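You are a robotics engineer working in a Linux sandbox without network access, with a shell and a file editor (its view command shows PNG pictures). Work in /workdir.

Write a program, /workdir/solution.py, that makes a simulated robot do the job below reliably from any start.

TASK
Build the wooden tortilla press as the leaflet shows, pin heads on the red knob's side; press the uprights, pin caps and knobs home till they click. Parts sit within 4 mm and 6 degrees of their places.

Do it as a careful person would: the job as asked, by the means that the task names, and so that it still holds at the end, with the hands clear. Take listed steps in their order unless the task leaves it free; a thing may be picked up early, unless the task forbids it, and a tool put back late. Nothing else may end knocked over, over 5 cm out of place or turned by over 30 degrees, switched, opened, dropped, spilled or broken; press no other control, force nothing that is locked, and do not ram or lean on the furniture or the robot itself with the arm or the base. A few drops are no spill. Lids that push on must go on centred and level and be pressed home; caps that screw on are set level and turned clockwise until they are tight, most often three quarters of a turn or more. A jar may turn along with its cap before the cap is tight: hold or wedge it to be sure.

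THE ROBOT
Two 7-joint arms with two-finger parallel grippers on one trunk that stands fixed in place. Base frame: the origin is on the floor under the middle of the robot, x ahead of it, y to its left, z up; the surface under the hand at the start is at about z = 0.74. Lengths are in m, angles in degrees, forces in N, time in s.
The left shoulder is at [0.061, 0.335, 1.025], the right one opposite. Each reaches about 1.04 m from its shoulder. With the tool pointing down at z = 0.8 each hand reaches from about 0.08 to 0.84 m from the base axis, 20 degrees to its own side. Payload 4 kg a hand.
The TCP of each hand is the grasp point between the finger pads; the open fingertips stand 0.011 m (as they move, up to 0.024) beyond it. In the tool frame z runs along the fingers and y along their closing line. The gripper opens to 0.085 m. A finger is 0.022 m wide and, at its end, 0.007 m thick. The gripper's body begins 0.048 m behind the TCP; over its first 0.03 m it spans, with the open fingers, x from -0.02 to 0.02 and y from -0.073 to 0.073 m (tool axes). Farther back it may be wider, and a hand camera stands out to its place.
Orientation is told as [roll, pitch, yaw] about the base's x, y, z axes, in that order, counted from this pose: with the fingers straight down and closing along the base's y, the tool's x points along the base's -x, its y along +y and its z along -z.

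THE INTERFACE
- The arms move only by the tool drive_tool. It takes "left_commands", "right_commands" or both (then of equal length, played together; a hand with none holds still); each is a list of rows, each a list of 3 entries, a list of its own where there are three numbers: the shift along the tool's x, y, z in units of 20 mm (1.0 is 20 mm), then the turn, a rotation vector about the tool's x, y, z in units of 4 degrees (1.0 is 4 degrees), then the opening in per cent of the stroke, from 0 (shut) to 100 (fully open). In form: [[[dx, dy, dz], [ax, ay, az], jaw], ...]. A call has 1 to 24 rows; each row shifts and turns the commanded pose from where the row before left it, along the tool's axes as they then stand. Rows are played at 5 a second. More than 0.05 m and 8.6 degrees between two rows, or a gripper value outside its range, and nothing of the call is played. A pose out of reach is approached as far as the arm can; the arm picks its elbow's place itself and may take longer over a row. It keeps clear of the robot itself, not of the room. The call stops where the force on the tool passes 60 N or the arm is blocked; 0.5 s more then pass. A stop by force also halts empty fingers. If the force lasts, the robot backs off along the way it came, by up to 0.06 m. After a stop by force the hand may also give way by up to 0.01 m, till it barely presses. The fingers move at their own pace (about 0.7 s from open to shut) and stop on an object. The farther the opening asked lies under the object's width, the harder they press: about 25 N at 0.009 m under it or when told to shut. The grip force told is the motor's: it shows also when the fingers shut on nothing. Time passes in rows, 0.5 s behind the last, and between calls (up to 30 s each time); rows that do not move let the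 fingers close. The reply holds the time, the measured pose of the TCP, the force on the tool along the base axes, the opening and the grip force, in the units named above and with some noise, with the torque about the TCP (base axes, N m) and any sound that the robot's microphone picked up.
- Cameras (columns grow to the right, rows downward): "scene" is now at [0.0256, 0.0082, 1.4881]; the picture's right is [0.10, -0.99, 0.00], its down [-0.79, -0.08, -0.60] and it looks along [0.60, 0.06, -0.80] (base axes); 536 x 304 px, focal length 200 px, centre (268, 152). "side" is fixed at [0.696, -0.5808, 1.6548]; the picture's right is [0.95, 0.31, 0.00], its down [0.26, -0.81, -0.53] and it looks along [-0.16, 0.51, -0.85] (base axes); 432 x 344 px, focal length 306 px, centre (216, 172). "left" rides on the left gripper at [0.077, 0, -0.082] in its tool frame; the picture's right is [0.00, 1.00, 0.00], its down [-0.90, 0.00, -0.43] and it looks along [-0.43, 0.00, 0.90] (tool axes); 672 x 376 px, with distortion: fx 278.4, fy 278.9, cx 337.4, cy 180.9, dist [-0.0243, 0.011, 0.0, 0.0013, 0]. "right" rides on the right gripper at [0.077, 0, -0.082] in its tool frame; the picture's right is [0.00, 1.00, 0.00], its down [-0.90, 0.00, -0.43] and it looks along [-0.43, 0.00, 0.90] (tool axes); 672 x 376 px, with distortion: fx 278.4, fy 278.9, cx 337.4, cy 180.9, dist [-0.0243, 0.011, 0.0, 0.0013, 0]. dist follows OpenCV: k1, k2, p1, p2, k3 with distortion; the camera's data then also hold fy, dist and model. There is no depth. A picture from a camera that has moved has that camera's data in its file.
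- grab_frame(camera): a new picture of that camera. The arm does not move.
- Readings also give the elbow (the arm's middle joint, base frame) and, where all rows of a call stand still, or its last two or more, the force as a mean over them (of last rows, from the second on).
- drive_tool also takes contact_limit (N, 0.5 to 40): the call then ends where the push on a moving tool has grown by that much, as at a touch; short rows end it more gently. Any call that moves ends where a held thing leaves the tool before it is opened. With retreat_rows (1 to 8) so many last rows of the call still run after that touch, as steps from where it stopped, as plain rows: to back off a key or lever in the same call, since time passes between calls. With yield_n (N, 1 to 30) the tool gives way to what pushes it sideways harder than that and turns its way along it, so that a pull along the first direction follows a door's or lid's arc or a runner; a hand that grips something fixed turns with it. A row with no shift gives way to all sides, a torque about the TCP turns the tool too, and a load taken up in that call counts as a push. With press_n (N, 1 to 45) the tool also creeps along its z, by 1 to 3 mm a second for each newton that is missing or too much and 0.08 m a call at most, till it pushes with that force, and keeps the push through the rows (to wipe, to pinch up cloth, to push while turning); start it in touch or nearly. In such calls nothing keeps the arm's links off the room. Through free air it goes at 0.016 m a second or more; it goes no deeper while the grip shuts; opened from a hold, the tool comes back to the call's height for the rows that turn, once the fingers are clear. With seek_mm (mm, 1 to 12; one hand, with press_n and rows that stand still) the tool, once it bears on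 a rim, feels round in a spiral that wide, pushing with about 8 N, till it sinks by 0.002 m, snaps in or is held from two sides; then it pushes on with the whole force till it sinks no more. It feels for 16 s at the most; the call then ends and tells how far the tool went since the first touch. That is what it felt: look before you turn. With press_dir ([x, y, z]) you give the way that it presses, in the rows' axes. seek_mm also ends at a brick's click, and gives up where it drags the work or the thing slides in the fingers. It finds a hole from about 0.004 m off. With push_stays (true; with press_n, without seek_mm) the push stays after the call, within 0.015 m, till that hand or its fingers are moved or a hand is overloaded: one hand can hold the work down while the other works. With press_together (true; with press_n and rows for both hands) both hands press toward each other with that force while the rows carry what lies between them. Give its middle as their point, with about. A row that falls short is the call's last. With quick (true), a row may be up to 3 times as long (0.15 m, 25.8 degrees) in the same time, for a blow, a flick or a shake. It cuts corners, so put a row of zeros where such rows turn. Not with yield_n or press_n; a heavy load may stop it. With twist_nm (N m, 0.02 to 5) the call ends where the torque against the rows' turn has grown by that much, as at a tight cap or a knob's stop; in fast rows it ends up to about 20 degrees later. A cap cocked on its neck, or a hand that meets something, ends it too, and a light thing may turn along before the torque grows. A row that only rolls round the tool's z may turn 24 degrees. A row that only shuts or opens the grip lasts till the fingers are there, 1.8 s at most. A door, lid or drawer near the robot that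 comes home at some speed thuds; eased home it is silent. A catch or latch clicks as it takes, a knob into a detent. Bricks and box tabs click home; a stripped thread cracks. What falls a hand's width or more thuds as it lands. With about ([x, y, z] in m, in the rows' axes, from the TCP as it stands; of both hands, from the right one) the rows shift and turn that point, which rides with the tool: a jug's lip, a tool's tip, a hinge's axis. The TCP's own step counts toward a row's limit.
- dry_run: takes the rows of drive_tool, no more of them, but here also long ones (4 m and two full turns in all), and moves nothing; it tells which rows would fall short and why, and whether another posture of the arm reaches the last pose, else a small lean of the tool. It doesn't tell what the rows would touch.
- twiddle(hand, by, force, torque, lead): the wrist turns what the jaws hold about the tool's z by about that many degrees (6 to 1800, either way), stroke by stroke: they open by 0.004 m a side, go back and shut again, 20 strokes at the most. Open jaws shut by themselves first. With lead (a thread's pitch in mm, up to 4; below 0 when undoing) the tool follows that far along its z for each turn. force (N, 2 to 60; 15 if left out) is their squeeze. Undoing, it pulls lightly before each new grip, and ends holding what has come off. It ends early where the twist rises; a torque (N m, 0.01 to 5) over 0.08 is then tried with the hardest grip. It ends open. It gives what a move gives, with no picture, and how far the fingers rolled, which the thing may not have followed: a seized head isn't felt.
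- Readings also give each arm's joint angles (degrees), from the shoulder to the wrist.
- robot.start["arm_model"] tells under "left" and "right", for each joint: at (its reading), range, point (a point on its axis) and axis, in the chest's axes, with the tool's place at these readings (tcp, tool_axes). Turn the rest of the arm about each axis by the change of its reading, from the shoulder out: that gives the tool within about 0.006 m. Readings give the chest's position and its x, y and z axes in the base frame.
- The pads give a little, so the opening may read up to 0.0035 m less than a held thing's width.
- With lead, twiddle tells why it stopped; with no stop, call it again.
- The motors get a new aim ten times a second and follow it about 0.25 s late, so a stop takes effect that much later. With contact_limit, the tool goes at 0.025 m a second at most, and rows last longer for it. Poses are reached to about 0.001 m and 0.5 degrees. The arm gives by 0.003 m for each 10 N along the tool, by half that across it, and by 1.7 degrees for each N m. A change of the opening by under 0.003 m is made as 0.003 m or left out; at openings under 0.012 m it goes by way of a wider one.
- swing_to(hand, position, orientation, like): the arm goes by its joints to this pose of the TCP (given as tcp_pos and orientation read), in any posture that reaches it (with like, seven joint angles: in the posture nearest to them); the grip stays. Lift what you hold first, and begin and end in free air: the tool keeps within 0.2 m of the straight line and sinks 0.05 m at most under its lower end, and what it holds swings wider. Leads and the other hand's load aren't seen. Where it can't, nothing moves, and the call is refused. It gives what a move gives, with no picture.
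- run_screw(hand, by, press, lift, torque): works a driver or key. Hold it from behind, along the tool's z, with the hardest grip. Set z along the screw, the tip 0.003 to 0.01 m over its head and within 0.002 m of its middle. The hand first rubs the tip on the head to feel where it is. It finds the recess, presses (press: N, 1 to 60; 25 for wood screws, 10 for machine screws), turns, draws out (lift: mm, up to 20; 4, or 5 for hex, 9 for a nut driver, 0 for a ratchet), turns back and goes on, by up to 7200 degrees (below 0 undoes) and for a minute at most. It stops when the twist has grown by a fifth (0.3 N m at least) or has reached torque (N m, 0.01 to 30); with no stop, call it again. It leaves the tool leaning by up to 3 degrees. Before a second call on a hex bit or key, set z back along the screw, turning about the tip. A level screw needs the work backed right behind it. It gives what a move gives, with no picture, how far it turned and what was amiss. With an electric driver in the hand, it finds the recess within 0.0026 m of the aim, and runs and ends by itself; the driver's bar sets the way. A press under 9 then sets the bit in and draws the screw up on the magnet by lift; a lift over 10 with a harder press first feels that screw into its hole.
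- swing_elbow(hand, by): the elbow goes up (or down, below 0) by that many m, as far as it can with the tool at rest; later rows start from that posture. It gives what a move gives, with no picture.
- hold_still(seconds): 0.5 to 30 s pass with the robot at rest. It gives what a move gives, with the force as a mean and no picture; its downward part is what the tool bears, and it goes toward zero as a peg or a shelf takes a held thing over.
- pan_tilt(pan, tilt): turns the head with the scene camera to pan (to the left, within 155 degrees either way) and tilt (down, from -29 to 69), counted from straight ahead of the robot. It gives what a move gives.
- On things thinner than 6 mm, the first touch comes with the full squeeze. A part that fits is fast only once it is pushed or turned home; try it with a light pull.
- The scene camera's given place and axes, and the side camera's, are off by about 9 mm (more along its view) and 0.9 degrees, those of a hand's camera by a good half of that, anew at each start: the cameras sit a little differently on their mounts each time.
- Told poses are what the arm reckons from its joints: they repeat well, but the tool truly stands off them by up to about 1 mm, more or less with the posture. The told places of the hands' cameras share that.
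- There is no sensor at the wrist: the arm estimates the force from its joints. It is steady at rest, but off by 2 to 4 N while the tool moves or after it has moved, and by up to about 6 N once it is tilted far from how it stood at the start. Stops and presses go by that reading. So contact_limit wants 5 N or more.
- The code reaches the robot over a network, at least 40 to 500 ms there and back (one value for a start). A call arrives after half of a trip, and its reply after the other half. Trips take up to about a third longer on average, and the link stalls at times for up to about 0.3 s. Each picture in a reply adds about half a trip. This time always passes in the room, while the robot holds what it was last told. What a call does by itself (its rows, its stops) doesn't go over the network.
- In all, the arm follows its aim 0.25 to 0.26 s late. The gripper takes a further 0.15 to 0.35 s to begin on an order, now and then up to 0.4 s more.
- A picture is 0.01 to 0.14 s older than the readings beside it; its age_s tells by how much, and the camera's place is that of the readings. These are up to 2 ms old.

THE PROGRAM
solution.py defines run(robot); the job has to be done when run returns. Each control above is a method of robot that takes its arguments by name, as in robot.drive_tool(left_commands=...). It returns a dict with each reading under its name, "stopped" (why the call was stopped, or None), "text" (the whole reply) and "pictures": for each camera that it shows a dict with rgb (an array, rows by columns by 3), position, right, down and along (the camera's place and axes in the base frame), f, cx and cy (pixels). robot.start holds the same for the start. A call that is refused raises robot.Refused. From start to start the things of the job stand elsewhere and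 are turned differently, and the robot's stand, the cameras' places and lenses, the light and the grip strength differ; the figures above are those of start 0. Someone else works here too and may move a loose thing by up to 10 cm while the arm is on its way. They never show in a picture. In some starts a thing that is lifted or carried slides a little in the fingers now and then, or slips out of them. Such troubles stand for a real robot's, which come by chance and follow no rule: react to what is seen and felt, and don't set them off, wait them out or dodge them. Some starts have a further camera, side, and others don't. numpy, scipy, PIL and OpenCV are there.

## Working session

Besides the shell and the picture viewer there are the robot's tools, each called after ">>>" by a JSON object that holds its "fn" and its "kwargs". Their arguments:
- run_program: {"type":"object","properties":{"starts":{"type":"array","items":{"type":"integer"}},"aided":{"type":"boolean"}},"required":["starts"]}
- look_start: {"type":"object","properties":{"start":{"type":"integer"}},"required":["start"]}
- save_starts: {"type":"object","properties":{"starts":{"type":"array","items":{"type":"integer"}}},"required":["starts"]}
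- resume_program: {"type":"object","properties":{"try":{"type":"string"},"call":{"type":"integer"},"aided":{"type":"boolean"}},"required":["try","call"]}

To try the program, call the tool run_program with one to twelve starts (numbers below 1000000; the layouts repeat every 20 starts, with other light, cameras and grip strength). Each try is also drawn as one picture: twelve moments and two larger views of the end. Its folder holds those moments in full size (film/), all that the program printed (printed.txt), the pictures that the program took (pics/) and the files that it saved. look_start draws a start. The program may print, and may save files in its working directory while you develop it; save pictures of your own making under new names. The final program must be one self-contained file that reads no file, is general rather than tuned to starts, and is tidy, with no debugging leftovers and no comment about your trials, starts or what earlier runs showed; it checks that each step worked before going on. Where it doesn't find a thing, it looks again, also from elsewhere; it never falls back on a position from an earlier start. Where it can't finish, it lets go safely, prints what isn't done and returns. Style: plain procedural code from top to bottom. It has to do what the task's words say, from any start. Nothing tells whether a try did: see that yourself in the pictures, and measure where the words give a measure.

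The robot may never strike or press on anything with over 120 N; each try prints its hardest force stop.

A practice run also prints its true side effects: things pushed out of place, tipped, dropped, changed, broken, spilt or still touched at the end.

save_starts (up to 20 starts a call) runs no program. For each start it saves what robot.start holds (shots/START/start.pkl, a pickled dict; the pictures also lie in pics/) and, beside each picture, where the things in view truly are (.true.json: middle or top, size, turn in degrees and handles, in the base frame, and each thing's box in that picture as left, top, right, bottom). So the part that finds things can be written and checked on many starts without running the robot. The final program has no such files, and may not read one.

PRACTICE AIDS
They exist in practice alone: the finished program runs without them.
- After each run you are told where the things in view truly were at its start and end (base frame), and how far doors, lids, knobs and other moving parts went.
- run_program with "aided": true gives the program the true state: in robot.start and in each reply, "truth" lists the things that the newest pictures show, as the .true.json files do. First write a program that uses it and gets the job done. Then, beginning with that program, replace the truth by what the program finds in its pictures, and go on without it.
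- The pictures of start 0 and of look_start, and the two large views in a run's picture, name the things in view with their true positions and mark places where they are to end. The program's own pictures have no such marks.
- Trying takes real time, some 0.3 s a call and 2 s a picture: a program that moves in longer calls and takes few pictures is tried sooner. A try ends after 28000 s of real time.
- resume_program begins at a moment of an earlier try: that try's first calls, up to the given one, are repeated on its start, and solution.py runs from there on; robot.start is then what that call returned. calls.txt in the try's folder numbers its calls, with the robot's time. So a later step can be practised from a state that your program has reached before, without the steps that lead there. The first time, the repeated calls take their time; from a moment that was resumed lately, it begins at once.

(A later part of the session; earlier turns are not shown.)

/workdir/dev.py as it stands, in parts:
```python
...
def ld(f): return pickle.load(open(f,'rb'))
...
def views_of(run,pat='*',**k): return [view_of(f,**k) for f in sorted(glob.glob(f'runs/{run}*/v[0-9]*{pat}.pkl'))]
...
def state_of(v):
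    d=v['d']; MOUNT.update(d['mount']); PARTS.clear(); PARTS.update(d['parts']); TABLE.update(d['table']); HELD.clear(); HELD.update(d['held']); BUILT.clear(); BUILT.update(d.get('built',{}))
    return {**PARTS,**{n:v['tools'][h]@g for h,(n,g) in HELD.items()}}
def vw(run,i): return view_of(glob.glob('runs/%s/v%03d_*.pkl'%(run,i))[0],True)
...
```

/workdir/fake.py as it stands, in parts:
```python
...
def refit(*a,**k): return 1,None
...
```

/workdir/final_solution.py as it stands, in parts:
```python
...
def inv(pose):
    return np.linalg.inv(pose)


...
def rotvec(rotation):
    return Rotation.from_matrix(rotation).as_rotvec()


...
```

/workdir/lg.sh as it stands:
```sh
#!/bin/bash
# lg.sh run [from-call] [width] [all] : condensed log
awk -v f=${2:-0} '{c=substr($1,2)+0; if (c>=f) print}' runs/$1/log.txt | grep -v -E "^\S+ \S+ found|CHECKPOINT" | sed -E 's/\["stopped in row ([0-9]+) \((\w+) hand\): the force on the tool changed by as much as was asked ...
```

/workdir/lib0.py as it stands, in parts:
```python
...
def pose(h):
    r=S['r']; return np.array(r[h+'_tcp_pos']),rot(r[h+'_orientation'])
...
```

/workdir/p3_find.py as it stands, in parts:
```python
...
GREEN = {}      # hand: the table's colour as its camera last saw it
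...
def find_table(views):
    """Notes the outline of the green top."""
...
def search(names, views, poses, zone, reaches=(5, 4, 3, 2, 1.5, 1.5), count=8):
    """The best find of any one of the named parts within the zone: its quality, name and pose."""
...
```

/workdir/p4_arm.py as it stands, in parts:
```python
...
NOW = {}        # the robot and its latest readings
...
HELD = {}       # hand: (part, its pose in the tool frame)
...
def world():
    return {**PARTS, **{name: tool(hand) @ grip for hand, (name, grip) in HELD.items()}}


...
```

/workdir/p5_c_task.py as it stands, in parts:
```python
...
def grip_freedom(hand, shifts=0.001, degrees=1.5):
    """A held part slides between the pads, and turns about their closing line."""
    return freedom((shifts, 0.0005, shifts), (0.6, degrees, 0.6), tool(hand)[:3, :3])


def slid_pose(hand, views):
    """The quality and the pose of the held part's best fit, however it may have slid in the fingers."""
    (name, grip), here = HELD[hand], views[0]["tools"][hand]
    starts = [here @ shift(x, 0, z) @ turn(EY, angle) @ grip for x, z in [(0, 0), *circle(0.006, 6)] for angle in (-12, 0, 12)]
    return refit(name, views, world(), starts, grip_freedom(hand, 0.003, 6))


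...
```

```bash
cd /workdir && cat dev.py; ls runs/033_start65/v06[0-4]*; grep -h "across" runs/03[0-3]*/log.txt | cut -c1-200; grep -H -A1 " across " runs/03[2-3]*/log.txt | grep " now " | cut -c6-220
```

```text
import pickle,glob,sys,time
def dbg(*a): pass
for _f in ('p1_geom.py','p2_fit.py','p3_find.py','p4_arm.py')+tuple(sorted(glob.glob('p5_*.py'))): exec(compile(open(_f).read(),_f,'exec'))
np.set_printoptions(precision=4,suppress=True,linewidth=170)
def ld(f): return pickle.load(open(f,'rb'))
def tool_of(r,h): return frame(Rotation.from_euler('xyz',r[h+'_orientation'],degrees=True).as_matrix()@TOOL_DOWN,r[h+'_tcp_pos'])
def old_view(f):
    d=ld(f); h='left' if '_left' in f else 'right'
    v=make_view(h,d['pic'],{k:tool_of(d['r'],k) for k in HANDS},{k:d['r'][k+'_finger_gap'] for k in HANDS}); v['file']=f; v['pic']=d['pic']; return v
def overlay(view,poses,names,sc=4,around=None,half=(110,80),hands=False,gamma=0.7,dots=True):
    im=(255*(view['rgb'][:,:,::-1]/255.)**gamma).astype(np.uint8)
    if around is None: c=np.array([336,188]); half=(336,188)
    else: c=np.round(project(view,np.array([around],float))[0][0]).astype(int)
    o=c-half
    M=np.array([[sc,0,-o[0]*sc],[0,sc,-o[1]*sc]],float)
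    im=cv2.warpAffine(im,M,(int(2*half[0]*sc),int(2*half[1]*sc)),flags=cv2.INTER_CUBIC)
    for n in names:
        i=visible_edges(view,n,poses)
        if len(i)==0: continue
        px=project(view,carry(poses[n],shape(n)['at'][i]))[0]
        for p in (px-o)*sc: cv2.circle(im,tuple(np.round(p*8).astype(int)),8 if sc>2 else 5,(255,255,0),-1,cv2.LINE_AA,3)
    if hands:
        for pose,b in hand_solids(view):
            px,l=project(view,carry(pose,b['corners']))
            if l[:,2].min()>0.006: cv2.polylines(im,[cv2.convexHull(((px-o)*sc).astype(np.int32))],True,(0,255,255),1)
    return im
def grid(ims,cols,out='pics/a.png'):
    ims=list(ims); H=max(i.shape[0] for i in ims); W=max(i.shape[1] for i in ims)
    ims=[np.pad(i,((0,H-i.shape[0]),(0,W-i.shape[1]),(0,0))) for i in ims]
    while len(ims)%cols: ims.append(ims[0]*0)
    cv2.imwrite(out,np.vstack([np.hstack(ims[i:i+cols]) for i in range(0,len(ims),cols)]))
NAMES={'tortilla press base':'base','press plate':'plate','press lever':'lever','hinge cheek':'cheek','lever post':'post','long pin':'long pin','short pin':'short pin','pin cap':'cap','small red knob':'red knob','large green knob':'green knob','socket block':'block','parts board':'board','leaflet':'leaflet'}
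def truth_poses(things):
    "poses from truth; lying uprights get a guessed roll"
    P={}
    for t in things:
        if t['name'] not in NAMES: continue
        k=NAMES[t['name']]; n=k
        if k in('cheek','post','cap'): n=k+(' 2' if k+' 1' in P else ' 1')
        R=turn(EZ,t['yaw'])
        if k in('cheek','post') and t['tilt']>45: R=R@turn(EY,90)
        P[n]=frame(at=t['centre'])@R@frame(at=-MODELS[k]['middle'])
    return P
def start_truth(s):
    import json; T={}
    for f in glob.glob(f'shots/{s}/pics/*.true.json'):
        for t in json.load(open(f))['things']: T[(t['name'],tuple(t['centre']))]=t
    return [T[k] for k in sorted(T)]
def view_of(f,use_axes=False):
    d=ld(f); pic=dict(d['pic']); pic['rgb']=cv2.imdecode(pic['rgb'],1); h=d['hand']
    tools={k:tool_of(d['r'],k) for k in HANDS}
    if use_axes: tools[h][:3,:3]=Rotation.from_matrix(np.array([pic['right'],pic['down'],pic['along']]).T@CAMERA_AXES.T).as_matrix()
    v=make_view(h,pic,tools,{k:d['r'][k+'_finger_gap'] for k in HANDS}); v['file']=f; v['d']=d; v['pic']=pic; return v
def views_of(run,pat='*',**k): return [view_of(f,**k) for f in sorted(glob.glob(f'runs/{run}*/v[0-9]*{pat}.pkl'))]
def survey_views(s): return [view_of(f,True) for f in sorted(glob.glob('runs/00[78]_start%d/v*.pkl'%s))]
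LAB=ld('labels.pkl')
def places(B):
    X=turn(EY,90); X2=turn(EY,-90)
    return [('cheek 1',B@shift(-CHEEK_X,SLOT_Y,0)),('cheek 2',B@shift(CHEEK_X,SLOT_Y,0)),('plate',B),('long pin',B@shift(.043,SLOT_Y,.02)@X),('cap 1',B@shift(-.044,SLOT_Y,.02)@X2),('red knob',B@frame(at=PLATE_PEG)),
     ('post 1',B@shift(-POST_X,-SLOT_Y,0)),('post 2',B@shift(POST_X,-SLOT_Y,0)),('lever',B@shift(0,-SLOT_Y,.06)),('short pin',B@shift(.031,-SLOT_Y,.06)@X),('cap 2',B@shift(-.032,-SLOT_Y,.06)@X2),('green knob',B@shift(0,-SLOT_Y,.06)@frame(at=LEVER_PEG))]
def setup(s):
    L,M,T=LAB[s]; F,M=ld('found%d.pkl'%s); MOUNT.update(M); GREEN.clear(); find_table(survey_views(s))
    load_arms(ld('shots/%d/start.pkl'%s)); PARTS.clear(); PARTS.update(F)
    if PARTS['lever'][2,2]<0.99: PARTS['lever']=L['lever']
def state_of(v):
    d=v['d']; MOUNT.update(d['mount']); PARTS.clear(); PARTS.update(d['parts']); TABLE.update(d['table']); HELD.clear(); HELD.update(d['held']); BUILT.clear(); BUILT.update(d.get('built',{}))
    return {**PARTS,**{n:v['tools'][h]@g for h,(n,g) in HELD.items()}}
def vw(run,i): return view_of(glob.glob('runs/%s/v%03d_*.pkl'%(run,i))[0],True)
def show(run,ids,sc=1.2,cols=2,around=None,half=(110,80),names=None,out='pics/a.png'):
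    ims=[]
    for i in ids:
        v=vw(run,i); W=state_of(v); c=None
        if around: c=carry(W[around],shape(around)['middle']) if isinstance(around,str) else around
        ims.append(overlay(v,W,[n for n in W if n!='leaflet' and (names is None or n in names)],sc=sc,around=c,half=half))
    grid(ims,cols,out)
def view_at(run,call):
    for f in sorted(glob.glob('runs/%s/v*.pkl'%run)):
        if ld(f)['call']==call: return view_of(f,True)
def parts_of(name,views,poses,free=None):
    others={n:p for n,p in poses.items() if n not in with_riders(name,poses[name])}; g=with_riders(name,poses[name])
    maps=[evidence(v,shape(name)['colour'],others,carry(poses[name],shape(name)['middle'])[2]+.002) for v in views]
    fitted,((h,c),)=fit(views,{**others,**g},[(list(g),slack(name,poses[name]) if free is None else free)],(4,3,2,1.5,1.5))
    return 'hits %d/%d cov %.2f'%(h,c,coverage(name,fitted[name],views,maps)),fitted
def hitmap(v,W,name,sc=8,half=(40,35),names=None):
    c=carry(W[name],shape(name)['middle']); im=overlay(v,W,[],sc=sc,around=c,half=half)
    o=np.round(project(v,np.array([c]))[0][0]).astype(int)-half
    for n in names or [name]:
        i=visible_edges(v,n,W)
        if not len(i): continue
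        pts=carry(W[n],shape(n)['at'][i])
        off,st,_=match_edges(v,pts,shape(n)['along'][i]@W[n][:3,:3].T,1.5)
        for p,a,s in zip((project(v,pts)[0]-o)*sc,off,st):
            cv2.circle(im,tuple(np.round(p).astype(int)),2,(255,255,0) if s>0.03 and abs(a)<1 else (255,0,255) if s>0.03 else (0,0,255),-1)
    return im
def topview(P,mark=(),x=(0.25,0.9),y=(-0.55,0.55),sc=1):
    top=heights(P); i0,i1=((np.array(x)-MAP_CORNER[0])/CELL).astype(int); j0,j1=((np.array(y)-MAP_CORNER[1])/CELL).astype(int)
    im=cv2.applyColorMap(np.uint8(np.clip((top-0.74)/0.12,0,1)**.6*255),cv2.COLORMAP_VIRIDIS)
    for n in mark: im[heights({n:P[n]})>0.741,2]=255
    if 'outline' in TABLE: cv2.polylines(im,[((TABLE['outline'][:,:2]-MAP_CORNER)/CELL)[:,::-1].astype(np.int32)],True,(255,255,255))
    return cv2.resize(im[i0:i1,j0:j1][::-1,::-1].copy(),None,fx=sc,fy=sc)
runs/033_start65/v060_right.pkl
runs/033_start65/v061_right.pkl
runs/033_start65/v062_right.pkl
runs/033_start65/v063_left.pkl
runs/033_start65/v064_right.pkl
[194 378s/53] across cheek 2 0.7917 [193. 229. 551. 616.] [ 0.5 -0.2 -0.7] [-0.1 -1.6  0.3] [0.2 0. ] 31
[532 992s/79] across red knob 0.7155 [ 67.  98. 273. 372.] [-0.1  0.1  0.4] [ 0.  -1.9  0. ] [0.2 0.3] 78
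[591 1112s/91] across post 2 0.7491 [162. 214. 503. 770.] [ 0.7  0.1 -0.5] [ 0.1 -0.2  0.2] [0.2 0.1] 86
[671 1258s/102] across post 1 0.8013 [211. 242. 538. 863.] [ 1.   0.1 -0.5] [ 0.  -0.7 -0.1] [0.5 0.1] 98
[387 533s/68] across red knob 0.6895 [ 81. 105. 250. 344.] [-0.  -0.3  1.2] [-0.1 -3.1  0. ] [0.7 0. ] 59
[484 671s/87] across post 2 0.657 [206. 261. 501. 771.] [ 2.  -0.1 -1.2] [ 0.1 -1.2  0.1] [0.2 0. ] 71
[767 1040s/113] across green knob 0.6066 [ 96. 126. 257. 318.] [ 0.4 -0.  -0.1] [ 0.2 -1.   0.1] [1.1 0.4] 113
[373 590s/66] across red knob 0.7755 [ 95. 107. 372. 461.] [ 0.5 -0.2 -0.2] [-0.2 -0.3 -0.1] [0.2 0. ] 57
[432 685s/74] across post 1 0.8447 [164. 185. 489. 626.] [-1.3 -0.2 -1.7] [-0.1  2.4 -0.2] [0.4 0.1] 65
[704 1077s/95] across green knob 0.6308 [ 87. 119. 288. 390.] [ 1.3  0.2 -3.5] [-0.1  1.   0. ] [0.6 0.1] 105
[250 363s/58] across cheek 2 0.7664 [182. 229. 579. 615.] [ 0.1  0.  -0.1] [-0.  -0.1 -0. ] [0.2 0. ] 42
[460 647s/71] across red knob 0.6322 [ 58.  86. 322. 456.] [ 1.9 -0.3  2.2] [ -0.  -11.5  -0. ] [0.3 0. ] 72
[517 758s/87] across red knob 0.6625 [ 60.  89. 289. 372.] [1.8 0.2 1.2] [ -0.3 -10.9  -0.1] [0.2 0. ] 83
[657 969s/98] grip across lever 0.2818 [-1.2  0.1 -5.5] [-0.1  1.2  0. ] 103
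[672 993s/101] grip across lever 0.3083 [-0.8  0.2  1.5] [ 0.1 11.2  0.4] 105
[841 1219s/115] across green knob 0.762 [103. 117. 213. 278.] [-1.2 -0.   0.2] [ 0.   3.7 -0. ] [1.4 0.9] 129
[134 232s/52] grip across cheek 1 0.7873 [ 1.3 -0.1  4.3] [-0.3 -4.7  0. ] 23
[439 674s/77] across post 1 0.7149 [143. 152. 443. 540.] [ 0.4 -0.   4.4] [-0.1  0.6  0.3] [0.3 0. ] 68
[296 479s/63] across cheek 2 0.7109 [152. 196. 326. 358.] [ 0.1  0.  -0.4] [0.4 1.2 0.2] [0.4 0.1] 50
[342 543s/68] grip across plate 0.6299 [-0.5 -0.4  4.2] [-0.1  1.6  0.2] 57
[432 672s/79] grip across cap 1 0.7107 [-2.4  0.   0.9] [-0.   9.9  0. ] 70
[514 782s/86] across red knob 0.6818 [ 85. 114. 362. 490.] [ 0.4 -0.1  0.1] [-0.2 -1.4  0.1] [0.5 0.1] 82
[400 703s/76] grip across cap 1 0.6406 [-0.8  0.   0.5] [-0.   0.8 -0. ] 63
[483 835s/83] across red knob 0.5866 [ 62.  86. 317. 448.] [-0.   0.2 -0.1] [ 0.   0.4 -0. ] [0.3 0.1] 74
[614 1067s/97] across post 1 0.7719 [195. 246. 392. 554.] [ 1.1 -0.2 -0.5] [-0.2 -1.4 -0. ] [0.3 0.1] 92
[693 1203s/107] grip across short pin 0.6612 [3.  0.3 0.6] [0.2 1.4 0.1] 104
[710 1234s/110] grip across short pin 0.5339 [-1.7  0.2  0.1] [-0.1  1.8 -0. ] 106
[252 395s/52] across cheek 2 0.6028 [191. 229. 430. 450.] [ 0.4 -0.  -0.9] [ 0.1 -0.8  0.1] [0.1 0. ] 39
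[294 464s/57] grip across plate 0.5618 [ 0.3 -0.1  4.6] [-0.2  1.9  0. ] 45
[624 957s/88] across red knob 0.7848 [ 98. 108. 238. 327.] [ 0.7  0.  -0. ] [ 0.1 -2.4  0.1] [1.9 0. ] 94
[910 1393s/131] across post 2 0.826 [ 172.  198.  813. 1027.] [ 0.5  0.1 -0.9] [-0.1  0.5  0.1] [0.3 0. ] 133
[202 315s/59] grip across cheek 1 0.6728 [-0.2 -0.1  0.7] [-0.  -0.9  0. ] 30
[232 348s/62] across cheek 1 0.6504 [157. 208. 423. 448.] [-0.  -0.1  0.3] [-0.1 -0.6  0.2] [0.3 0. ] 32
[398 572s/67] across red knob 0.7058 [100. 125. 312. 401.] [ 0.4 -0.4  0.5] [-0.1 -1.2 -0. ] [0.3 0.2] 59
[437 628s/73] grip across post 2 0.4205 [0.5 0.1 6.3] [-0.2 -8.3  0.1] 64
[465 670s/76] across post 2 0.8909 [182. 195. 547. 731.] [-2.6 -0.2  5.1] [-0.4 -0.4  0. ] [0.6 0. ] 68
[707 1010s/111] across post 1 0.8073 [123. 151. 682. 883.] [ 2.  -0.  -3.8] [-0.1  1.   0.1] [0.2 0.1] 108
[200 322s/57] across cheek 1 0.732 [160. 202. 445. 490.] [ 0.4  0.  -1. ] [-0.   1.9  0.2] [0.4 0.1] 33
[409 620s/75] across red knob 0.5944 [ 77. 113. 318. 442.] [5.4 0.1 0.7] [ -0.2 -12.7   0.1] [0.5 0. ] 63
[562 874s/95] across red knob 0.7041 [ 62. 101. 261. 365.] [-3.5 -0.4  1.8] [-0.2  5.2  0.1] [1.1 0.1] 87
[622 967s/106] across post 2 0.7847 [208. 261. 343. 522.] [-0.6 -0.2  0.3] [0.1 1.1 0.1] [1.  0.1] 95
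[678 1057s/115] across post 1 0.8526 [171. 193. 554. 780.] [ 0.2 -0.2  0.2] [ 0.2 -0.6  0.4] [0.3 0. ] 103
[220 364s/56] grip across plate 0.5924 [0.6 0.4 3.5] [0.4 0.7 0.4] 35
[235 389s/59] grip across plate 0.5288 [-1.2  0.2  4.3] [ 0.6  1.9 -0.2] 37
[357 573s/71] grip across cap 1 0.6015 [-2.5 -0.  -4.9] [-0. 14. -0.] 55
[681 1071s/117] across post 2 0.751 [169. 205. 351. 486.] [ 0.4 -0.6 -0.9] [-0.   0.7  0.1] [0.2 0. ] 105
[854 1328s/139] grip across cap 1 0.597 [ 0.3  0.1 -1.6] [-0.  -2.9 -0. ] 132
[869 1370s/142] grip across cap 1 0.7111 [-0.8  0.   1. ] [-0.   5.8 -0. ] 134
[224 352s/61] across cheek 1 0.5864 [112. 165. 448. 522.] [ 0.1 -0.1  0.1] [-0.2 -0.2 -0.1] [0.3 0. ] 35
[431 625s/81] across red knob 0.5007 [ 48.  90. 316. 470.] [3.8 0.1 0.1] [  0.1 -13.7  -0. ] [0.4 0. ] 65
[555 815s/92] grip across post 2 0.7738 [-0.8  0.2  5. ] [0.2 2.5 0.1] 79
[591 877s/98] grip across post 2 0.7445 [1.4 0.1 2.5] [0.3 2.5 0.3] 84
[611 904s/101] across post 2 0.8409 [253. 291. 568. 833.] [-0.8  0.   0.3] [0.3 0.7 0.1] [0.4 0.1] 87
[148 288s/51] across cheek 1 0.7719 [140. 169. 276. 286.] [-0.1  0.  -0.4] [0.  0.6 0. ] [0.1 0. ] 25
[437 760s/75] across red knob 0.8063 [ 85.  98. 375. 425.] [ 0.8 -0.1 -0.4] [-0.  -2.5  0.2] [0.2 0.1] 67
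[575 1003s/93] across post 2 0.819 [189. 235. 524. 619.] [-1.2  0.   0.5] [0.2 1.9 0.2] [0.1 0. ] 85
[396 598s/76] across red knob 0.6814 [ 62.  87. 321. 424.] [ 3.6 -0.1  0.1] [  0.1 -11.3   0. ] [0.2 0.1] 61
[765 1108s/117] across green knob 0.5926 [ 79. 116. 234. 259.] [-0.4  0.2  0.1] [-0.3 -0.1 -0.1] [0.5 0. ] 119
[500 744s/96] across post 2 0.7945 [254. 295. 578. 867.] [0.  0.  0.1] [-0.1  0.1  0. ] [0.9 0. ] 75
[177 284s/45] across cheek 2 0.7651 [159. 187. 529. 581.] [ 0.1 -0.2 -0.5] [-0.  -0.2  0.3] [0.4 0. ] 29
[481 754s/77] grip across post 1 0.5972 [-2.6 -0.1  2.3] [-0.1  6.9 -0.1] 73
032_start52/log.txt-[194 378s/53] now [ 0.8  0.5 22.3] [-1.1  0.3] base err [-0.7 -0.1 -0.1] tilt 0/0 cheek 2 err [-0.7 -0.3  0.2] tilt 1/0
032_start52/log.txt-[532 992s/79] now [ 0.3 -1.4 15.6] [0.6 2. ] plate err [ 1.9 -0.3  0.6] tilt 0/0 red knob err [ 0.   0.1 -0.3] tilt 2/1
032_start52/log.txt-[591 1112s/91] now [ 0.9 -0.6 22.4] [-0.1  0.2] base err [-0.4 -0.4  0.5] tilt 0/0 post 2 err [-0.3  0.  -0.1] tilt 0/1
032_start52/log.txt-[671 1258s/102] now [-0.2 -0.2 21. ] [ 0.9 -0.2] base err [ 0.  -0.1  0.2] tilt 0/0 post 1 err [ 0.2 -0.1  0.2] tilt 0/0
032_start53/log.txt-[387 533s/68] now [-1.5 -0.9 16.4] [2.2 2. ] plate err [1.1 0.7 0.5] tilt 0/0 red knob err [-1.4  0.2 -0.5] tilt 3/0
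032_start53/log.txt-[484 671s/87] now [-1.2 -0.  23.1] [-1.2  0.1] base err [ 1.4 -0.7  0.3] tilt 0/0 post 2 err [ 1.1 -0.3  0.4] tilt 1/0
032_start53/log.txt-[767 1040s/113] now [ 0.1  0.6 14.8] [-1. -0.] lever err [ 1.3 -1.7  1.9] tilt 0/0 green knob err [ 0.7 -1.   1.9] tilt 0/1
032_start54/log.txt-[373 590s/66] now [-0.  -0.5 15.6] [ 0.  -0.3] plate err [ 0.9 -0.2 -0. ] tilt 0/0 red knob err [ 0.   0.8 -0.9] tilt 0/1
032_start54/log.txt-[432 685s/74] now [ 0.3  1.4 22.6] [-0.1 -2.7] base err [-0.3  0.8 -0.7] tilt 0/0 post 1 err [-1.3  0.4 -0. ] tilt 2/1
032_start54/log.txt-[704 1077s/95] now [ 3.2  2.  17.5] [-1.6 -0.7] lever err [-2.3 -0.3  0.6] tilt 0/0 green knob err [-0.1  0.5  2.1] tilt 1/1
032_start56/log.txt-[250 363s/58] now [-0.2  0.  21.8] [-0.4  0.2] base err [ 0.6 -0.1 -0.4] tilt 0/0 cheek 2 err [ 0.5 -0.6  0.4] tilt 0/1
032_start56/log.txt-[460 647s/71] now [ 4.4  2.8 14. ] [-9.9 -5.6] plate err [ 1.5 -0.5  0.3] tilt 0/0 red knob err [ 1.  -1.3 -2.2] tilt 11/0
032_start57/log.txt-[517 758s/87] now [ 3.4  0.9 17.3] [-10.6  -2.3] plate err [ 0.1 -0.   0.2] tilt 0/0 red knob err [-0.4  1.5 -0.4] tilt 11/1
032_start57/log.txt-[841 1219s/115] now [ 4.   1.4 16.9] [-3.7 -0.9] lever err [0.4 1.1 0.9] tilt 0/0 green knob err [-0.2  0.1  1.4] tilt 3/1
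032_start58/log.txt-[439 674s/77] now [-0.2  0.8  1. ] [ 0.  -0.4] base err [-0.1 -0.3 -0.8] tilt 0/0 post 1 err [ 0.3 -0.7 -0.8] tilt 0/0
033_start60/log.txt-[296 479s/63] now [-1.4 -0.1 23. ] [1.4 0.1] base err [-0.4  0.3 -0. ] tilt 0/0 cheek 2 err [-0.1  0.6 -0. ] tilt 1/1
033_start60/log.txt-[514 782s/86] now [-0.4  0.3 16.9] [0.7 1.1] plate err [0.6 0.9 0.8] tilt 0/0 red knob err [-0.7 -0.4  0.2] tilt 1/1
033_start61/log.txt-[483 835s/83] now [ 0.3  0.1 18. ] [ 0.4 -0.5] plate err [-0.6  0.2 -0.3] tilt 0/0 red knob err [-0.   0.3  1.3] tilt 0/1
033_start61/log.txt-[614 1067s/97] now [-0.5  0.1 22.2] [1.3 0.3] base err [-0.9  0.4  0.6] tilt 0/0 post 1 err [0.6 0.2 0.8] tilt 1/1
033_start62/log.txt-[252 395s/52] now [ 0.6  0.4 21.5] [-0.9  0.4] base err [-0.1 -1.3  0.3] tilt 0/0 cheek 2 err [-0.1 -1.8  0.8] tilt 1/0
033_start62/log.txt-[624 957s/88] now [ 1.9 -0.2 16.1] [1.  2.4] plate err [-1.3  0.  -0.1] tilt 0/0 red knob err [-2.6  1.1 -0.5] tilt 2/1
033_start62/log.txt-[910 1393s/131] now [-0.3  0.2 21.6] [ 0.6 -0.1] base err [-1.3 -1.   0.1] tilt 0/0 post 2 err [-0.4 -1.1  0.7] tilt 0/1
033_start63/log.txt-[232 348s/62] now [ 0.3  0.3 22.6] [-0.6 -0.1] base err [-0.2  0.9  0. ] tilt 0/0 cheek 1 err [ 0.5  1.4 -0.4] tilt 0/3
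033_start64/log.txt-[398 572s/67] now [ 0.8 -1.1 16.7] [-0.8  1.2] plate err [ 2.4 -0.6 -0.5] tilt 0/0 red knob err [ 0.5  0.6 -1.3] tilt 1/1
033_start64/log.txt-[465 670s/76] now [-1.   1.9 21.5] [-0.6 -0.7] base err [1.2 1.  0.1] tilt 0/0 post 2 err [ 0.4  0.7 -0.3] tilt 0/1
033_start64/log.txt-[707 1010s/111] now [ 0.2 -0.4 25.8] [1.  0.4] base err [1.4 0.4 0.7] tilt 0/0 post 1 err [0.2 0.6 5.5] tilt 1/0
033_start65/log.txt-[200 322s/57] now [ 1.8  0.  22.9] [-1.8  0.1] base err [0.1 0.3 0.1] tilt 0/0 cheek 1 err [-0.4  1.  -0.1] tilt 1/2
033_start65/log.txt-[409 620s/75] now [-2.2 -1.9 15.7] [10.8  6.4] plate err [0.6 1.3 0.1] tilt 0/0 red knob err [-0.7 -0.  -1.2] tilt 12/1
033_start65/log.txt-[562 874s/95] now [ 0.5  1.3 17.2] [-4.  -3.6] plate err [0.3 1.4 0.2] tilt 0/0 red knob err [-0.2  1.5 -0.3] tilt 5/2
033_start65/log.txt-[622 967s/106] now [-2.   0.  22.4] [ 1.1 -0.2] base err [0.8 0.7 0.7] tilt 0/0 post 2 err [0.7 0.4 0. ] tilt 1/2
033_start65/log.txt-[678 1057s/115] now [-0.1 -0.7 22. ] [-0.6  0.7] base err [ 0.3 -0.1 -0.6] tilt 0/0 post 1 err [ 0.3  0.1 -0.6] tilt 0/0
033_start66/log.txt-[681 1071s/117] now [-1.6  0.2 21.7] [1.  0.2] base err [-0.7  0.7  0.4] tilt 0/0 post 2 err [-1.5  0.1  0.1] tilt 0/1
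033_start68/log.txt-[224 352s/61] now [-0.2 -0.3 22.9] [0.2 0.1] base err [-1.1  1.  -0. ] tilt 0/0 cheek 1 err [-0.4  1.6 -0.1] tilt 0/2
033_start68/log.txt-[431 625s/81] now [ 4.7 -1.2 19.7] [-13.2   3.7] plate err [-1.4  1.3 -0.2] tilt 0/0 red knob err [-1.7  2.8 -0.7] tilt 13/13
033_start68/log.txt-[611 904s/101] now [-0.8 -0.3 23.2] [-0.6  0.1] base err [ 1.2 -0.4 -0. ] tilt 0/0 post 2 err [-0.   0.1  0.2] tilt 0/0
033_start69/log.txt-[148 288s/51] now [ 0.6  0.1 22.1] [-0.5 -0.2] base err [-0.4  0.7 -0.3] tilt 0/0 cheek 1 err [-0.5 -0.1  0.8] tilt 0/1
033_start69/log.txt-[437 760s/75] now [-0.1 -0.4 17.1] [-2.  -1.1] plate err [1.3 0.4 0.6] tilt 0/0 red knob err [0.  0.  0.2] tilt 2/1
033_start69/log.txt-[575 1003s/93] now [-0.5  0.4 22.1] [ 1.9 -0.4] base err [ 0.9 -0.7 -0.1] tilt 0/0 post 2 err [ 0.  -0.7 -0. ] tilt 1/2
033_start70/log.txt-[396 598s/76] now [ 2.7  3.1 16.3] [-7.8 -7.9] plate err [0.6 0.4 0.2] tilt 0/0 red knob err [ 0.7 -0.4 -0.4] tilt 11/1
033_start70/log.txt-[765 1108s/117] now [-0.1 -0.8 17.4] [-0.3 -0.2] lever err [-0.8  1.3  0.1] tilt 0/0 green knob err [-1.1  0.2  0.3] tilt 0/7
033_start71/log.txt-[500 744s/96] now [ 0.7 -0.6 21.9] [ 0.2 -0. ] base err [ 0.4  1.2 -0.3] tilt 0/0 post 2 err [-0.5  0.5  0.6] tilt 0/0
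033_start75/log.txt-[177 284s/45] now [ 0.1  0.2 21.6] [-0.3  0.2] base err [-0.2 -0.1  0. ] tilt 0/0 cheek 2 err [-0.1 -0.5  0.6] tilt 0/0
```

```bash
cd /workdir && cat p2_fit.py && grep -n "def refit" -A22 p3_find.py
```

```text
# ---------------------------------------------------------------- pictures and edge fitting

CAMERA_AXES = np.array([[0, 1, 0], [-0.9026, 0, -0.4305], [-0.4305, 0, 0.9026]]).T
MOUNT = {hand: frame(CAMERA_AXES, (0.077, 0, -0.0811)) for hand in HANDS}
WIDE = 12       # pixels; edges that may be farther off than this are matched all together


def make_view(hand, picture, tools, gaps):
    """A picture without lens distortion, with the places of both hands when it was taken."""
    lens = np.array([[picture["f"], 0, picture["cx"]], [0, picture.get("fy", picture["f"]), picture["cy"]], [0, 0, 1]])
    height, width = picture["rgb"].shape[:2]
    maps = cv2.initUndistortRectifyMap(lens, np.array(picture.get("dist", np.zeros(5)), float), None, lens,
                                       (width, height), cv2.CV_32FC1)
    rgb = cv2.remap(np.asarray(picture["rgb"], np.float32), *maps, cv2.INTER_CUBIC, borderMode=cv2.BORDER_REPLICATE)
    rgb = np.clip(rgb, 0, 255)
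    red, green, blue = np.moveaxis(cv2.GaussianBlur(rgb, (0, 0), 0.6), 2, 0) + 15
    tones = np.dstack([np.sqrt((red + 2 * green + blue) / 400) * 2, 1.5 * np.log(red / green), 0.7 * np.log(blue / green)])
    return {"hand": hand, "lens": lens, "rgb": rgb, "tones": tones, "tools": tools, "gaps": gaps,
            "sway": freedom((0.0002,) * 3, (0, 0, 0))}


def camera(view):
    return view["tools"][view["hand"]] @ MOUNT[view["hand"]]


def project(view, points):
    """Pixels of points in the base frame, and the points in the camera's frame."""
    local = carry(inv(camera(view)), points)
    return (local / np.maximum(local[..., 2:], 0.005)) @ view["lens"][:2].T, local


def inside(view, pixels, border):
    height, width = view["rgb"].shape[:2]
    return ((pixels > border) & (pixels < (width - 1 - border, height - 1 - border))).all(-1)


def hand_solids(view):
    if "hands" not in view:
        view["hands"] = [(view["tools"][hand], solid(points)) for hand in HANDS
                         for points in finger_bodies(view["gaps"][hand]) + HAND_BODIES[:1 if hand == view["hand"] else None]]
    return view["hands"]


def hidden(points, eye, bodies, grow):
    """Which points lie behind one of the placed solids, when these are grown by so much."""
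    result = np.zeros(len(points), bool)
    rays = unit(points - eye)
    for pose, body in bodies:
        towards = carry(pose, body["middle"]) - eye
        near = np.flatnonzero(~result & (towards @ towards - (rays @ towards) ** 2 < (body["radius"] + abs(grow)) ** 2))
        if len(near):
            normals = body["planes"][:, :3] @ pose[:3, :3].T
            offsets = body["planes"][:, 3] - normals @ pose[:3, 3] - grow
            here, there = points[near] @ normals.T + offsets, eye @ normals.T + offsets
            cut = here / np.where(np.abs(here - there) < 1e-12, 1e-12, here - there)
            enter = np.where(here > 0, np.where(there > 0, np.inf, cut), 0).max(1)
            result[near] = enter < np.where((there > 0) & (here <= 0), cut, 1).min(1)
    return result


def placed_solids(poses, names):
    return [(poses[name], body) for name in names for body in shape(name)["solids"]]


def visible_edges(view, name, poses):
    """Indices of the part's edge samples that the view shows."""
    part, eye = shape(name), camera(view)[:3, 3]
    towards = unit(carry(inv(poses[name]), eye) - part["at"])
    one, two = (part["n1"] * towards).sum(1), (part["n2"] * towards).sum(1)
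    outline, across = one * two < 0, np.abs((part["along"] * towards).sum(1)) < 0.93
    index = np.flatnonzero(across & (outline | (part["sharp"] & (np.minimum(one, two) > 0.2))))
    points = carry(poses[name], part["at"][index])
    pixels, local = project(view, points)
    keep = inside(view, pixels, 5) & (local[:, 2] > 0.03)
    index, points = index[keep], points[keep]
    keep = ~hidden(points, eye, placed_solids(poses, [n for n in poses if n != "leaflet" or n == name]), -0.0003)
    index, points = index[keep], points[keep]
    return index[~hidden(points, eye, hand_solids(view), 0.0012)]


def match_edges(view, points, along, reach):
    """Looks across each edge for the picture's edge: its offset in pixels, its strength, and
    how that offset changes as the point moves."""
    pixels, local = project(view, points)
    tangent = unit(project(view, points + 0.0005 * along)[0] - pixels)
    normal = tangent @ [[0, 1], [-1, 0]]
    steps = np.arange(-reach - 1.5, reach + 1.51, 0.5)
    profile = 0
    for side in (-1, 0, 1):
        spots = pixels[:, None] + steps[:, None] * normal[:, None] + side * tangent[:, None]
        profile = profile + cv2.remap(view["tones"], spots.astype(np.float32), None, cv2.INTER_LINEAR,
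                                      borderMode=cv2.BORDER_REPLICATE) / 3
    slope = np.linalg.norm(profile[:, 4:] + profile[:, 3:-1] - profile[:, 1:-3] - profile[:, :-4], axis=2) / 3
    steps, before, here, after = steps[3:-3], slope[:, :-2], slope[:, 1:-1], slope[:, 2:]
    peaks = np.where((here >= before) & (here > after), here, 0)
    likely = np.exp(-(steps / reach) ** 2)
    if reach > WIDE:
        shifts = normal @ np.vstack([circle(radius, 6 * radius + 1) for radius in range(reach)]).T
        votes = np.take_along_axis(np.minimum(here, 0.12), np.round(2 * (shifts - steps[0])).astype(int), 1).sum(0)
        likely = np.exp(-((steps - shifts[:, votes.argmax(), None]) / 2.5) ** 2)
    best = np.arange(len(points)), np.argmax(peaks * likely, axis=1)
    fine = 0.25 * (before - after)[best] / np.minimum((before - 2 * here + after)[best], -1e-6)
    scaled = normal * np.diag(view["lens"])[:2] / local[:, 2:]
    change = np.column_stack([scaled, -(scaled * local[:, :2]).sum(1) / local[:, 2]]) @ camera(view)[:3, :3].T
    return steps[best[1]] + np.clip(fine, -0.5, 0.5), peaks[best], change


def freedom(shifts, degrees, axes=np.eye(3)):
    """The twists that a fit may use, each as large as its expected error."""
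    twists = np.zeros((6, 6))
    twists[:3, :3], twists[3:, 3:] = axes * shifts, axes * np.radians(degrees)
    return twists


def fit(views, poses, groups, reaches=(5, 4, 3, 2, 2, 1.5), mounts=None):
    """Moves each group of parts, given as (names, freedom), until its edges lie on those of the
    pictures, each of which may be off by its sway. With mounts (a freedom), the cameras' seats are corrected too.
    Returns the new poses and, for each group, how many edge points were found and how many sought."""
    poses = dict(poses)
    size = 6 * (len(groups) + 2 + len(views))
    total, shown = np.zeros(size), {}
    for step, reach in enumerate(reaches):
        system, pull = np.eye(size), -total
        found = np.zeros((len(groups), 2))
        pivots = [carry(poses[names[0]], shape(names[0])["middle"]) for names, _ in groups]
        for v, view in enumerate(views):
            lens_pose = camera(view)
            seat, sway = 6 * (len(groups) + HANDS.index(view["hand"])), 6 * (len(groups) + 2 + v)
            swayed = twisted(np.eye(4), view["sway"] @ total[sway:sway + 6], pivots[0])
            for g, (names, free) in enumerate(groups):
                for name in names:
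                    if step % 2 == 0:
                        shown[v, name] = visible_edges(view, name, poses)
                    index = shown[v, name]
                    if len(index) == 0:
                        continue
                    points = carry(swayed @ poses[name], shape(name)["at"][index])
                    offset, strength, change = match_edges(view, points, shape(name)["along"][index] @ poses[name][:3, :3].T, reach)
                    rows = np.zeros((len(index), size))
                    rows[:, 6 * g:6 * g + 6] = np.hstack([change, np.cross(points - pivots[g], change)]) @ free
                    if mounts is not None:
                        local = change @ lens_pose[:3, :3]
                        rows[:, seat:seat + 6] = -np.hstack([local, np.cross(carry(inv(lens_pose), points), local)]) @ mounts
                    rows[:, sway:sway + 6] = np.hstack([change, np.cross(points - pivots[0], change)]) @ view["sway"]
                    weight = np.clip((strength - 0.015) / 0.06, 0, 1) / (1 + (offset / (0.3 * reach)) ** 2) / reach ** 2
                    system += rows.T @ (rows * weight[:, None])
                    pull = pull + rows.T @ (weight * offset)
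                    found[g] += np.sum((strength > 0.03) & (np.abs(offset) < 1)), len(index)
        change = np.linalg.solve(system, pull)
        total += change
        for g, (names, free) in enumerate(groups):
            for name in names:
                poses[name] = twisted(poses[name], free @ change[6 * g:6 * g + 6], pivots[g])
        for k, hand in enumerate(HANDS if mounts is not None else ()):
            seat = 6 * (len(groups) + k)
            MOUNT[hand] = MOUNT[hand] @ twisted(np.eye(4), mounts @ change[seat:seat + 6], np.zeros(3))
    return poses, found
310:def refit(name, views, poses, starts, free=None):
311-    """The quality and the pose of the part's best fit from any of these poses on."""
312-    others = {n: pose for n, pose in poses.items() if n not in with_riders(name, starts[0])}
313-    maps = [evidence(view, shape(name)["colour"], others, carry(starts[0], shape(name)["middle"])[2] + 0.002) for view in views]
314-    fits = [judge(name, pose, views, maps, others, reaches, free, True)
315-            for pose in starts for reaches in ((4, 3, 2, 1.5, 1.5), (10, 7, 5, 3, 2, 1.5, 1.5))]
316-    return max(fits, key=lambda f: f[0])[::2]
317-
318-
319-def upside_down(name, pose):
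320-    """The plate and the lever don't come to lie so."""
321-    return name in HINGED and pose[2, 2] < -0.6
322-
323-
324-def look_alikes(name, pose):
325-    """The pose, and those that the part's outline can hardly be told from."""
326-    pivot, yaws, rolls = shape(name)["middle"], (0, 180), (0,)
327-    if name == "plate":
328-        pivot, yaws, rolls = 0.01 * EZ, (0, 90, 180, 270), (0, 180)
329-    elif name == "lever":
330-        pivot, rolls = pivot * EY, (0, 90, 180, 270)
331-    elif name not in FLOORED:
332-        yaws, rolls = (0, 90), (0, 180)
```

```bash
cd /workdir && cat > t61.py <<'EOF'
exec(open('dev.py').read())
import re
def gc(here,grip,pose):
    d=inv(here)@pose@inv(grip); return (d[:3,3]*1000).round(1), np.degrees(rotvec(d[:3,:3])).round(1)
for f in sorted(glob.glob('runs/03[23]*/log.txt')):
    L=open(f).read().split('\n')
    for k,l in enumerate(L):
        if re.search(r'\] across (red|green) knob',l):
            run=f.split('/')[1]; i=int(l.split()[-1]); a=vw(run,i); v=vw(run,i-1); hand=v['hand']
            find_table(views_of(run,use_axes=True)[:6]) if 0 else None
            GREEN.update(ld(sorted(glob.glob('runs/%s/ck*.pkl'%run))[0])['GREEN'])
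            W=state_of(v); NOW.update(v['d']['r']); name,grip=HELD[hand]; here=v['tools'][hand]
            q0,p0=refit(name,[v,a],world(),[here@grip],grip_freedom(hand))
            q1,p1=refit(name,[v,a],world(),[here@grip],grip_freedom(hand,0.003,6))
            q2,p2=slid_pose(hand,[v,a])
            print(run,name,i,'%.2f'%q0,*gc(here,grip,p0),'| %.2f'%q1,*gc(here,grip,p1),'| %.2f'%q2,*gc(here,grip,p2),L[k+1].split()[-1])
EOF
python3 t61.py
```

```text
032_start52 red knob 78 0.64 [-0.4  0.1  0.5] [ 0.1 -0.6 -0. ] | 0.72 [-0.5  0.   1. ] [-0.  -1.7  0. ] | 0.72 [-0.5  0.   1. ] [-0.  -1.7  0. ] 2/1
032_start53 red knob 59 0.60 [-0.5  0.1  0.5] [ 0.  -0.3  0. ] | 0.66 [-0.4 -0.   1. ] [ 0.  -2.2  0. ] | 0.69 [-0.6 -0.1  1.6] [-0.  -2.9  0. ] 3/0
032_start53 green knob 113 0.61 [ 0.2 -0.   0. ] [ 0.1 -0.4  0.1] | 0.61 [ 0.3 -0.  -0. ] [ 0.1 -0.8  0.1] | 0.61 [ 0.3 -0.  -0. ] [ 0.1 -0.8  0.1] 0/1
032_start54 red knob 57 0.78 [ 0.2  0.  -0.2] [-0.1 -0.1 -0. ] | 0.78 [ 0.4  0.1 -0.3] [-0.1 -0.4 -0. ] | 0.78 [ 0.4  0.1 -0.3] [-0.1 -0.4 -0. ] 0/1
032_start54 green knob 105 0.51 [-0.2 -0.   0.3] [ 0.  -0.2 -0. ] | 0.59 [ 1.7  0.  -2.1] [-0.1 -0.5  0. ] | 0.63 [ 1.1 -0.  -3.1] [-0.   1.5  0. ] 1/1
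032_start56 red knob 72 0.53 [-0.1 -0.   0. ] [-0.   0.1 -0. ] | 0.53 [-0.7  0.   0.6] [0.  0.7 0. ] | 0.63 [ 1.9 -0.1  2.4] [ -0.  -11.5  -0. ] 11/0
032_start57 red knob 83 0.59 [ 0.2  0.  -0.2] [ 0.1 -0.5  0. ] | 0.59 [ 0.5  0.1 -0.3] [ 0.1 -1.1  0. ] | 0.67 [2.4 0.1 0.8] [  0. -11.   0.] 11/1
032_start57 green knob 129 0.72 [-0.2  0.  -0. ] [0.  0.6 0. ] | 0.76 [-0.6  0.   0.1] [-0.   2.1 -0. ] | 0.76 [-1.1  0.   0.2] [0. 4. 0.] 3/1
033_start60 red knob 82 0.67 [ 0.  -0.1  0.1] [-0.1 -0.5  0. ] | 0.68 [ 0.3 -0.1  0.1] [-0.1 -1.4  0. ] | 0.68 [ 0.3 -0.1  0.1] [-0.1 -1.4  0. ] 1/1
033_start61 red knob 74 0.56 [ 0.4  0.1 -0.5] [-0.1  0.1 -0. ] | 0.59 [ 0.4  0.1 -0.6] [-0.1  0.5 -0. ] | 0.59 [ 0.4  0.1 -0.6] [-0.1  0.5 -0. ] 0/1
033_start62 red knob 94 0.74 [-0.  -0.2 -0. ] [-0.1 -0.4  0. ] | 0.78 [ 0.8 -0.1  0. ] [-0.  -2.5  0. ] | 0.78 [ 0.8 -0.1  0. ] [-0.  -2.5  0. ] 2/1
033_start64 red knob 59 0.70 [0.1 0.1 0.2] [-0.  -0.5  0. ] | 0.71 [0.2 0.1 0.4] [-0.  -1.1  0. ] | 0.71 [0.2 0.1 0.4] [-0.  -1.1  0. ] 1/1
033_start65 red knob 63 0.54 [-0.1 -0.1  0.1] [-0.  -0.3  0. ] | 0.56 [ 0.3 -0.1  0. ] [-0.  -1.7 -0. ] | 0.59 [5.6 0.1 0.4] [ -0.1 -12.8   0. ] 12/1
033_start65 red knob 87 0.62 [ 0.1 -0.1 -0.1] [-0.1 -0.5  0. ] | 0.63 [ 0.6 -0.1 -0.2] [-0.1 -1.7  0. ] | 0.70 [-3.1 -0.1  0.9] [-0.   5.8 -0. ] 5/2
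033_start68 red knob 65 0.38 [ 0.2  0.  -0.2] [ 0.  -0.2  0. ] | 0.41 [ 1.   0.1 -0.8] [ 0.  -1.7  0. ] | 0.50 [ 4.1  0.1 -0.2] [  0.  -13.7   0. ] 13/13
033_start69 red knob 67 0.78 [ 0.3 -0.  -0.4] [-0.  -0.5  0. ] | 0.77 [ 0.9 -0.  -0.4] [-0.  -2.1  0. ] | 0.81 [ 1.1 -0.  -0.6] [-0. -2.  0.] 2/1
033_start70 red knob 61 0.58 [-0.1  0.   0.2] [ 0. -0.  0.] | 0.62 [-0.8 -0.  -0.1] [0.  2.8 0. ] | 0.68 [ 3.9  0.1 -0.1] [  0.  -11.5   0. ] 11/1
033_start70 green knob 119 0.60 [-0. -0.  0.] [-0.1 -0.1 -0. ] | 0.59 [-0.1 -0.   0. ] [-0.1  0.1 -0. ] | 0.59 [-0.1 -0.   0. ] [-0.1  0.1 -0. ] 0/7
```

```bash
cd /workdir && ./lg.sh 033_start66 335 200 1 | sed -n 1,62p; grep -H -A2 "grip across cap" runs/03[23]*/log.txt | grep -v confirm | cut -c6-200
```

```text
[342 547s/69] shut 0.0215 27.0 [3. -0.7 0.7]
[345 549s/69] grip cap 1 0.4464 [-0.1 0.1 0. ] [-0. 0.2 -0. ]
[345 549s/69] sight 53 cap 1 err [-0.2 0. 0.4] tilt 0/0
[345 549s/69] bring cap 1 1.1795 0.03 52
[350 561s/69] grip cap 1 0.4464 [-0.1 0. 0. ] [-0. -0.1 -0. ]
[350 561s/70] grip again cap 1 0.5625 [2.9 0.1 1.6] [0. -14.9 0. ]
[357 573s/71] grip across cap 1 0.6015 [-2.5 -0. -4.9] [-0. 14. -0.] 55
[357 573s/71] sight 54 cap 1 err [-6.5 0.1 0.8] tilt 77/90
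[360 581s/71] poke long pin left 21 1.4042
[363 583s/72] confirm base 0.7734 [0.8 0.2]
[363 583s/72] sight 56 base err [-0.2 -0.3 0.7] tilt 0/0 
[369 592s/72] pushed [0. -0. -0.3] [0. -0.] [2.5 -0.9 -1.3]
[371 593s/72] grip cap 1 0.586 [0. 0. -0.1] [-0. 0.1 -0. ]
[371 593s/72] confirm base 0.6893 [1.1 0.1]
[371 593s/72] sight 57 base err [0.7 0.2 0.7] tilt 0/0 cap 1 err [-6.6 0.1 0.6] tilt 77/90
[379 603s/72] grip cap 1 0.1636 [-0. -0.1 0. ] [-0. 0.1 -0. ]
[379 603s/73] sight 58 cap 1 err [-3.6 -2.4 -3.9] tilt 89/137
[379 603s/73] confirm base 0.6339 [0.3 0.2]
[383 609s/73] {'contact_limit': 7} [touch 3]
[383 609s/73] felt [-1.3 0.4 13.8] [0.4 -0.1] [0.8 3. 0.2]
[388 615s/73] {'contact_limit': 7} [touch 4]
[388 615s/73] felt [1. -0.4 9.4] [-0.1 0.2] [-0.9 1.2 0.4]
[389 617s/73] pressed [1. 0.6 5.9] [0. 0.1] [-9.5 -2.3 2.8]
[390 618s/73] felt [1. 1.3 3. ] [0.1 -0.1] [-13.9 -1.1 2.6]
[392 619s/74] base check cap 1 0.5649
[393 622s/74] squeeze 14 (([19.3, 0.4, -5.4]), ([-7. , -0.7, -0. ]), ([0.6712, 0.1972, 0.8179])) (([-17.9, -2.1, 3.5]), ([7. , 0.7, 0. ]), ([0.5221, 0.1804, 0.8006]))
[394 624s/74] squeeze 22 (([26. , 2.6, -2.1]), ([-12.9, -1.4, -2.6]), ([0.6717, 0.1985, 0.8181])) (([-28.2, -6.1, 4.9]), ([15.6, 1.2, 0.7]), ([0.5238, 0.1829, 0.8007]))
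[395 626s/74] squeeze 29 (([24.4, 2.5, 0.6]), ([-19. , -1.4, -3.6]), ([0.6735, 0.1986, 0.8179])) (([-31.3, -4.1, 3.3]), ([22.5, 0.1, 2.1]), ([0.528 , 0.1846, 0.8012]))
[396 629s/74] {} ['stopped in row 9 (left hand): the arm was blocked; the commanded pose is now the measured one']
[396 629s/74] squeeze 36 (([-0.8, 0.3, 0.8]), ([-29.3, -1.7, -3.2]), ([0.6747, 0.1987, 0.819 ])) (([-1.3, 0.4, 1.3]), ([31.3, 0.3, 2.7]), ([0.5356, 0.1867, 0.8032]))
[397 634s/74] eased (([0.1, -0.7, 0.2]), ([0.7043, 0.2013, 0.8218])) (([1.2, 3.1, -1.3]), ([0.5054, 0.185 , 0.7991]))
[405 643s/74] confirm base 0.3217 [5.2 0.1]
[405 643s/74] sight 61 base err [-5.2 -6. 1.2] tilt 0/0 
[405 643s/74] confirm cap 1 0.0 [0.5 0. ]
[405 643s/74] TROUBLE the cap 1 isn't in its place
[438 690s/77] confirm base 0.5839 [6.5 2.7]
[438 690s/86] confirm base 0.7691 [7.4 3.1]
[438 690s/87] confirm plate 0.6134 [0.6 0.8]
[438 690s/87] confirm block 0.9189 [0. 0.]
[438 690s/87] confirm board 0.8393 [0.8 0.3]
[438 690s/87] confirm lever 0.9103 [0.2 0.2]
[438 690s/87] confirm post 1 0.914 [0.3 0.4]
[438 690s/88] confirm post 2 0.8059 [0.2 0.6]
[438 690s/88] confirm short pin 0.786 [0.3 0.5]
[438 690s/88] confirm cap 2 0.7712 [0.5 1.9]
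[438 690s/88] confirm red knob 0.9435 [0.5 0.3]
[438 690s/88] confirm green knob 0.7242 [0.2 0.9]
[458 735s/90] confirm base 0.6635 [0.1 0. ]
[458 735s/90] confirm cap 1 0.0 [0.4 0.1]
[476 762s/93] make out cap 1 [0.4825 0.1778 0.752 ] [0.73 0.72 0.72 0.71 0.7 0.61]
[476 762s/93] hunted cap 1 0.7285 cap 1 err [-0.7 -0.6 0. ] tilt 179/180
[476 762s/93] STEP 4 cap
[476 762s/99] take cap 2 right cost 3.3212 lean 38 38 open 0.036 False
[483 782s/99] confirm cap 2 0.7577 [0.6 0.2]
[483 782s/99] sight 76 cap 2 err [0.3 -0.6 -0.1] tilt 0/0 
[489 792s/99] shut 0.0221 26.7 [0.3 -2.3 2.8]
[492 794s/99] grip cap 2 0.7714 [-0.6 0.1 0.1] [0. 0.6 -0. ]
[492 794s/99] sight 77 cap 2 err [0.2 -0.7 0.6] tilt 0/0
[492 794s/100] bring cap 2 1.1372 0.03 53
[496 801s/100] grip cap 2 0.8 [0.1 0.2 -0. ] [0. -0.1 -0. ]
[496 801s/100] sight 78 cap 2 err [-0.3 -0. -1. ] tilt 89/89
[498 806s/100] poke long pin left 0 1.422
033_start60/log.txt:[432 672s/79] grip across cap 1 0.7107 [-2.4  0.   0.9] [-0.   9.9  0. ] 70
033_start60/log.txt-[432 672s/79] sight 69  cap 1 err [ 0.9  0.9 -1.5] tilt 10/0
033_start60/log.txt-[432 672s/79] bring cap 1 1.0843 0.03 45

033_start61/log.txt:[400 703s/76] grip across cap 1 0.6406 [-0.8  0.   0.5] [-0.   0.8 -0. ] 63
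033_start61/log.txt-[400 703s/76] sight 62  cap 1 err [-0.1  0.8 -0.7] tilt 89/90
033_start61/log.txt-[402 709s/76] poke long pin left 47 1.2659

033_start66/log.txt:[357 573s/71] grip across cap 1 0.6015 [-2.5 -0.  -4.9] [-0. 14. -0.] 55
033_start66/log.txt-[357 573s/71] sight 54  cap 1 err [-6.5  0.1  0.8] tilt 77/90
033_start66/log.txt-[360 581s/71] poke long pin left 21 1.4042

033_start66/log.txt:[854 1328s/139] grip across cap 1 0.597 [ 0.3  0.1 -1.6] [-0.  -2.9 -0. ] 132
033_start66/log.txt-[854 1328s/139] sight 131  cap 1 err [-0.7  0.8  0.7] tilt 87/87
033_start66/log.txt-[854 1328s/139] bring cap 1 0.8773 0.03 3

033_start66/log.txt:[869 1370s/142] grip across cap 1 0.7111 [-0.8  0.   1. ] [-0.   5.8 -0. ] 134
033_start66/log.txt-[869 1370s/142] sight 133  cap 1 err [ 0.1 -0.   0.2] tilt 95/90
033_start66/log.txt-[872 1380s/143] poke short pin left 47 1.5379
```

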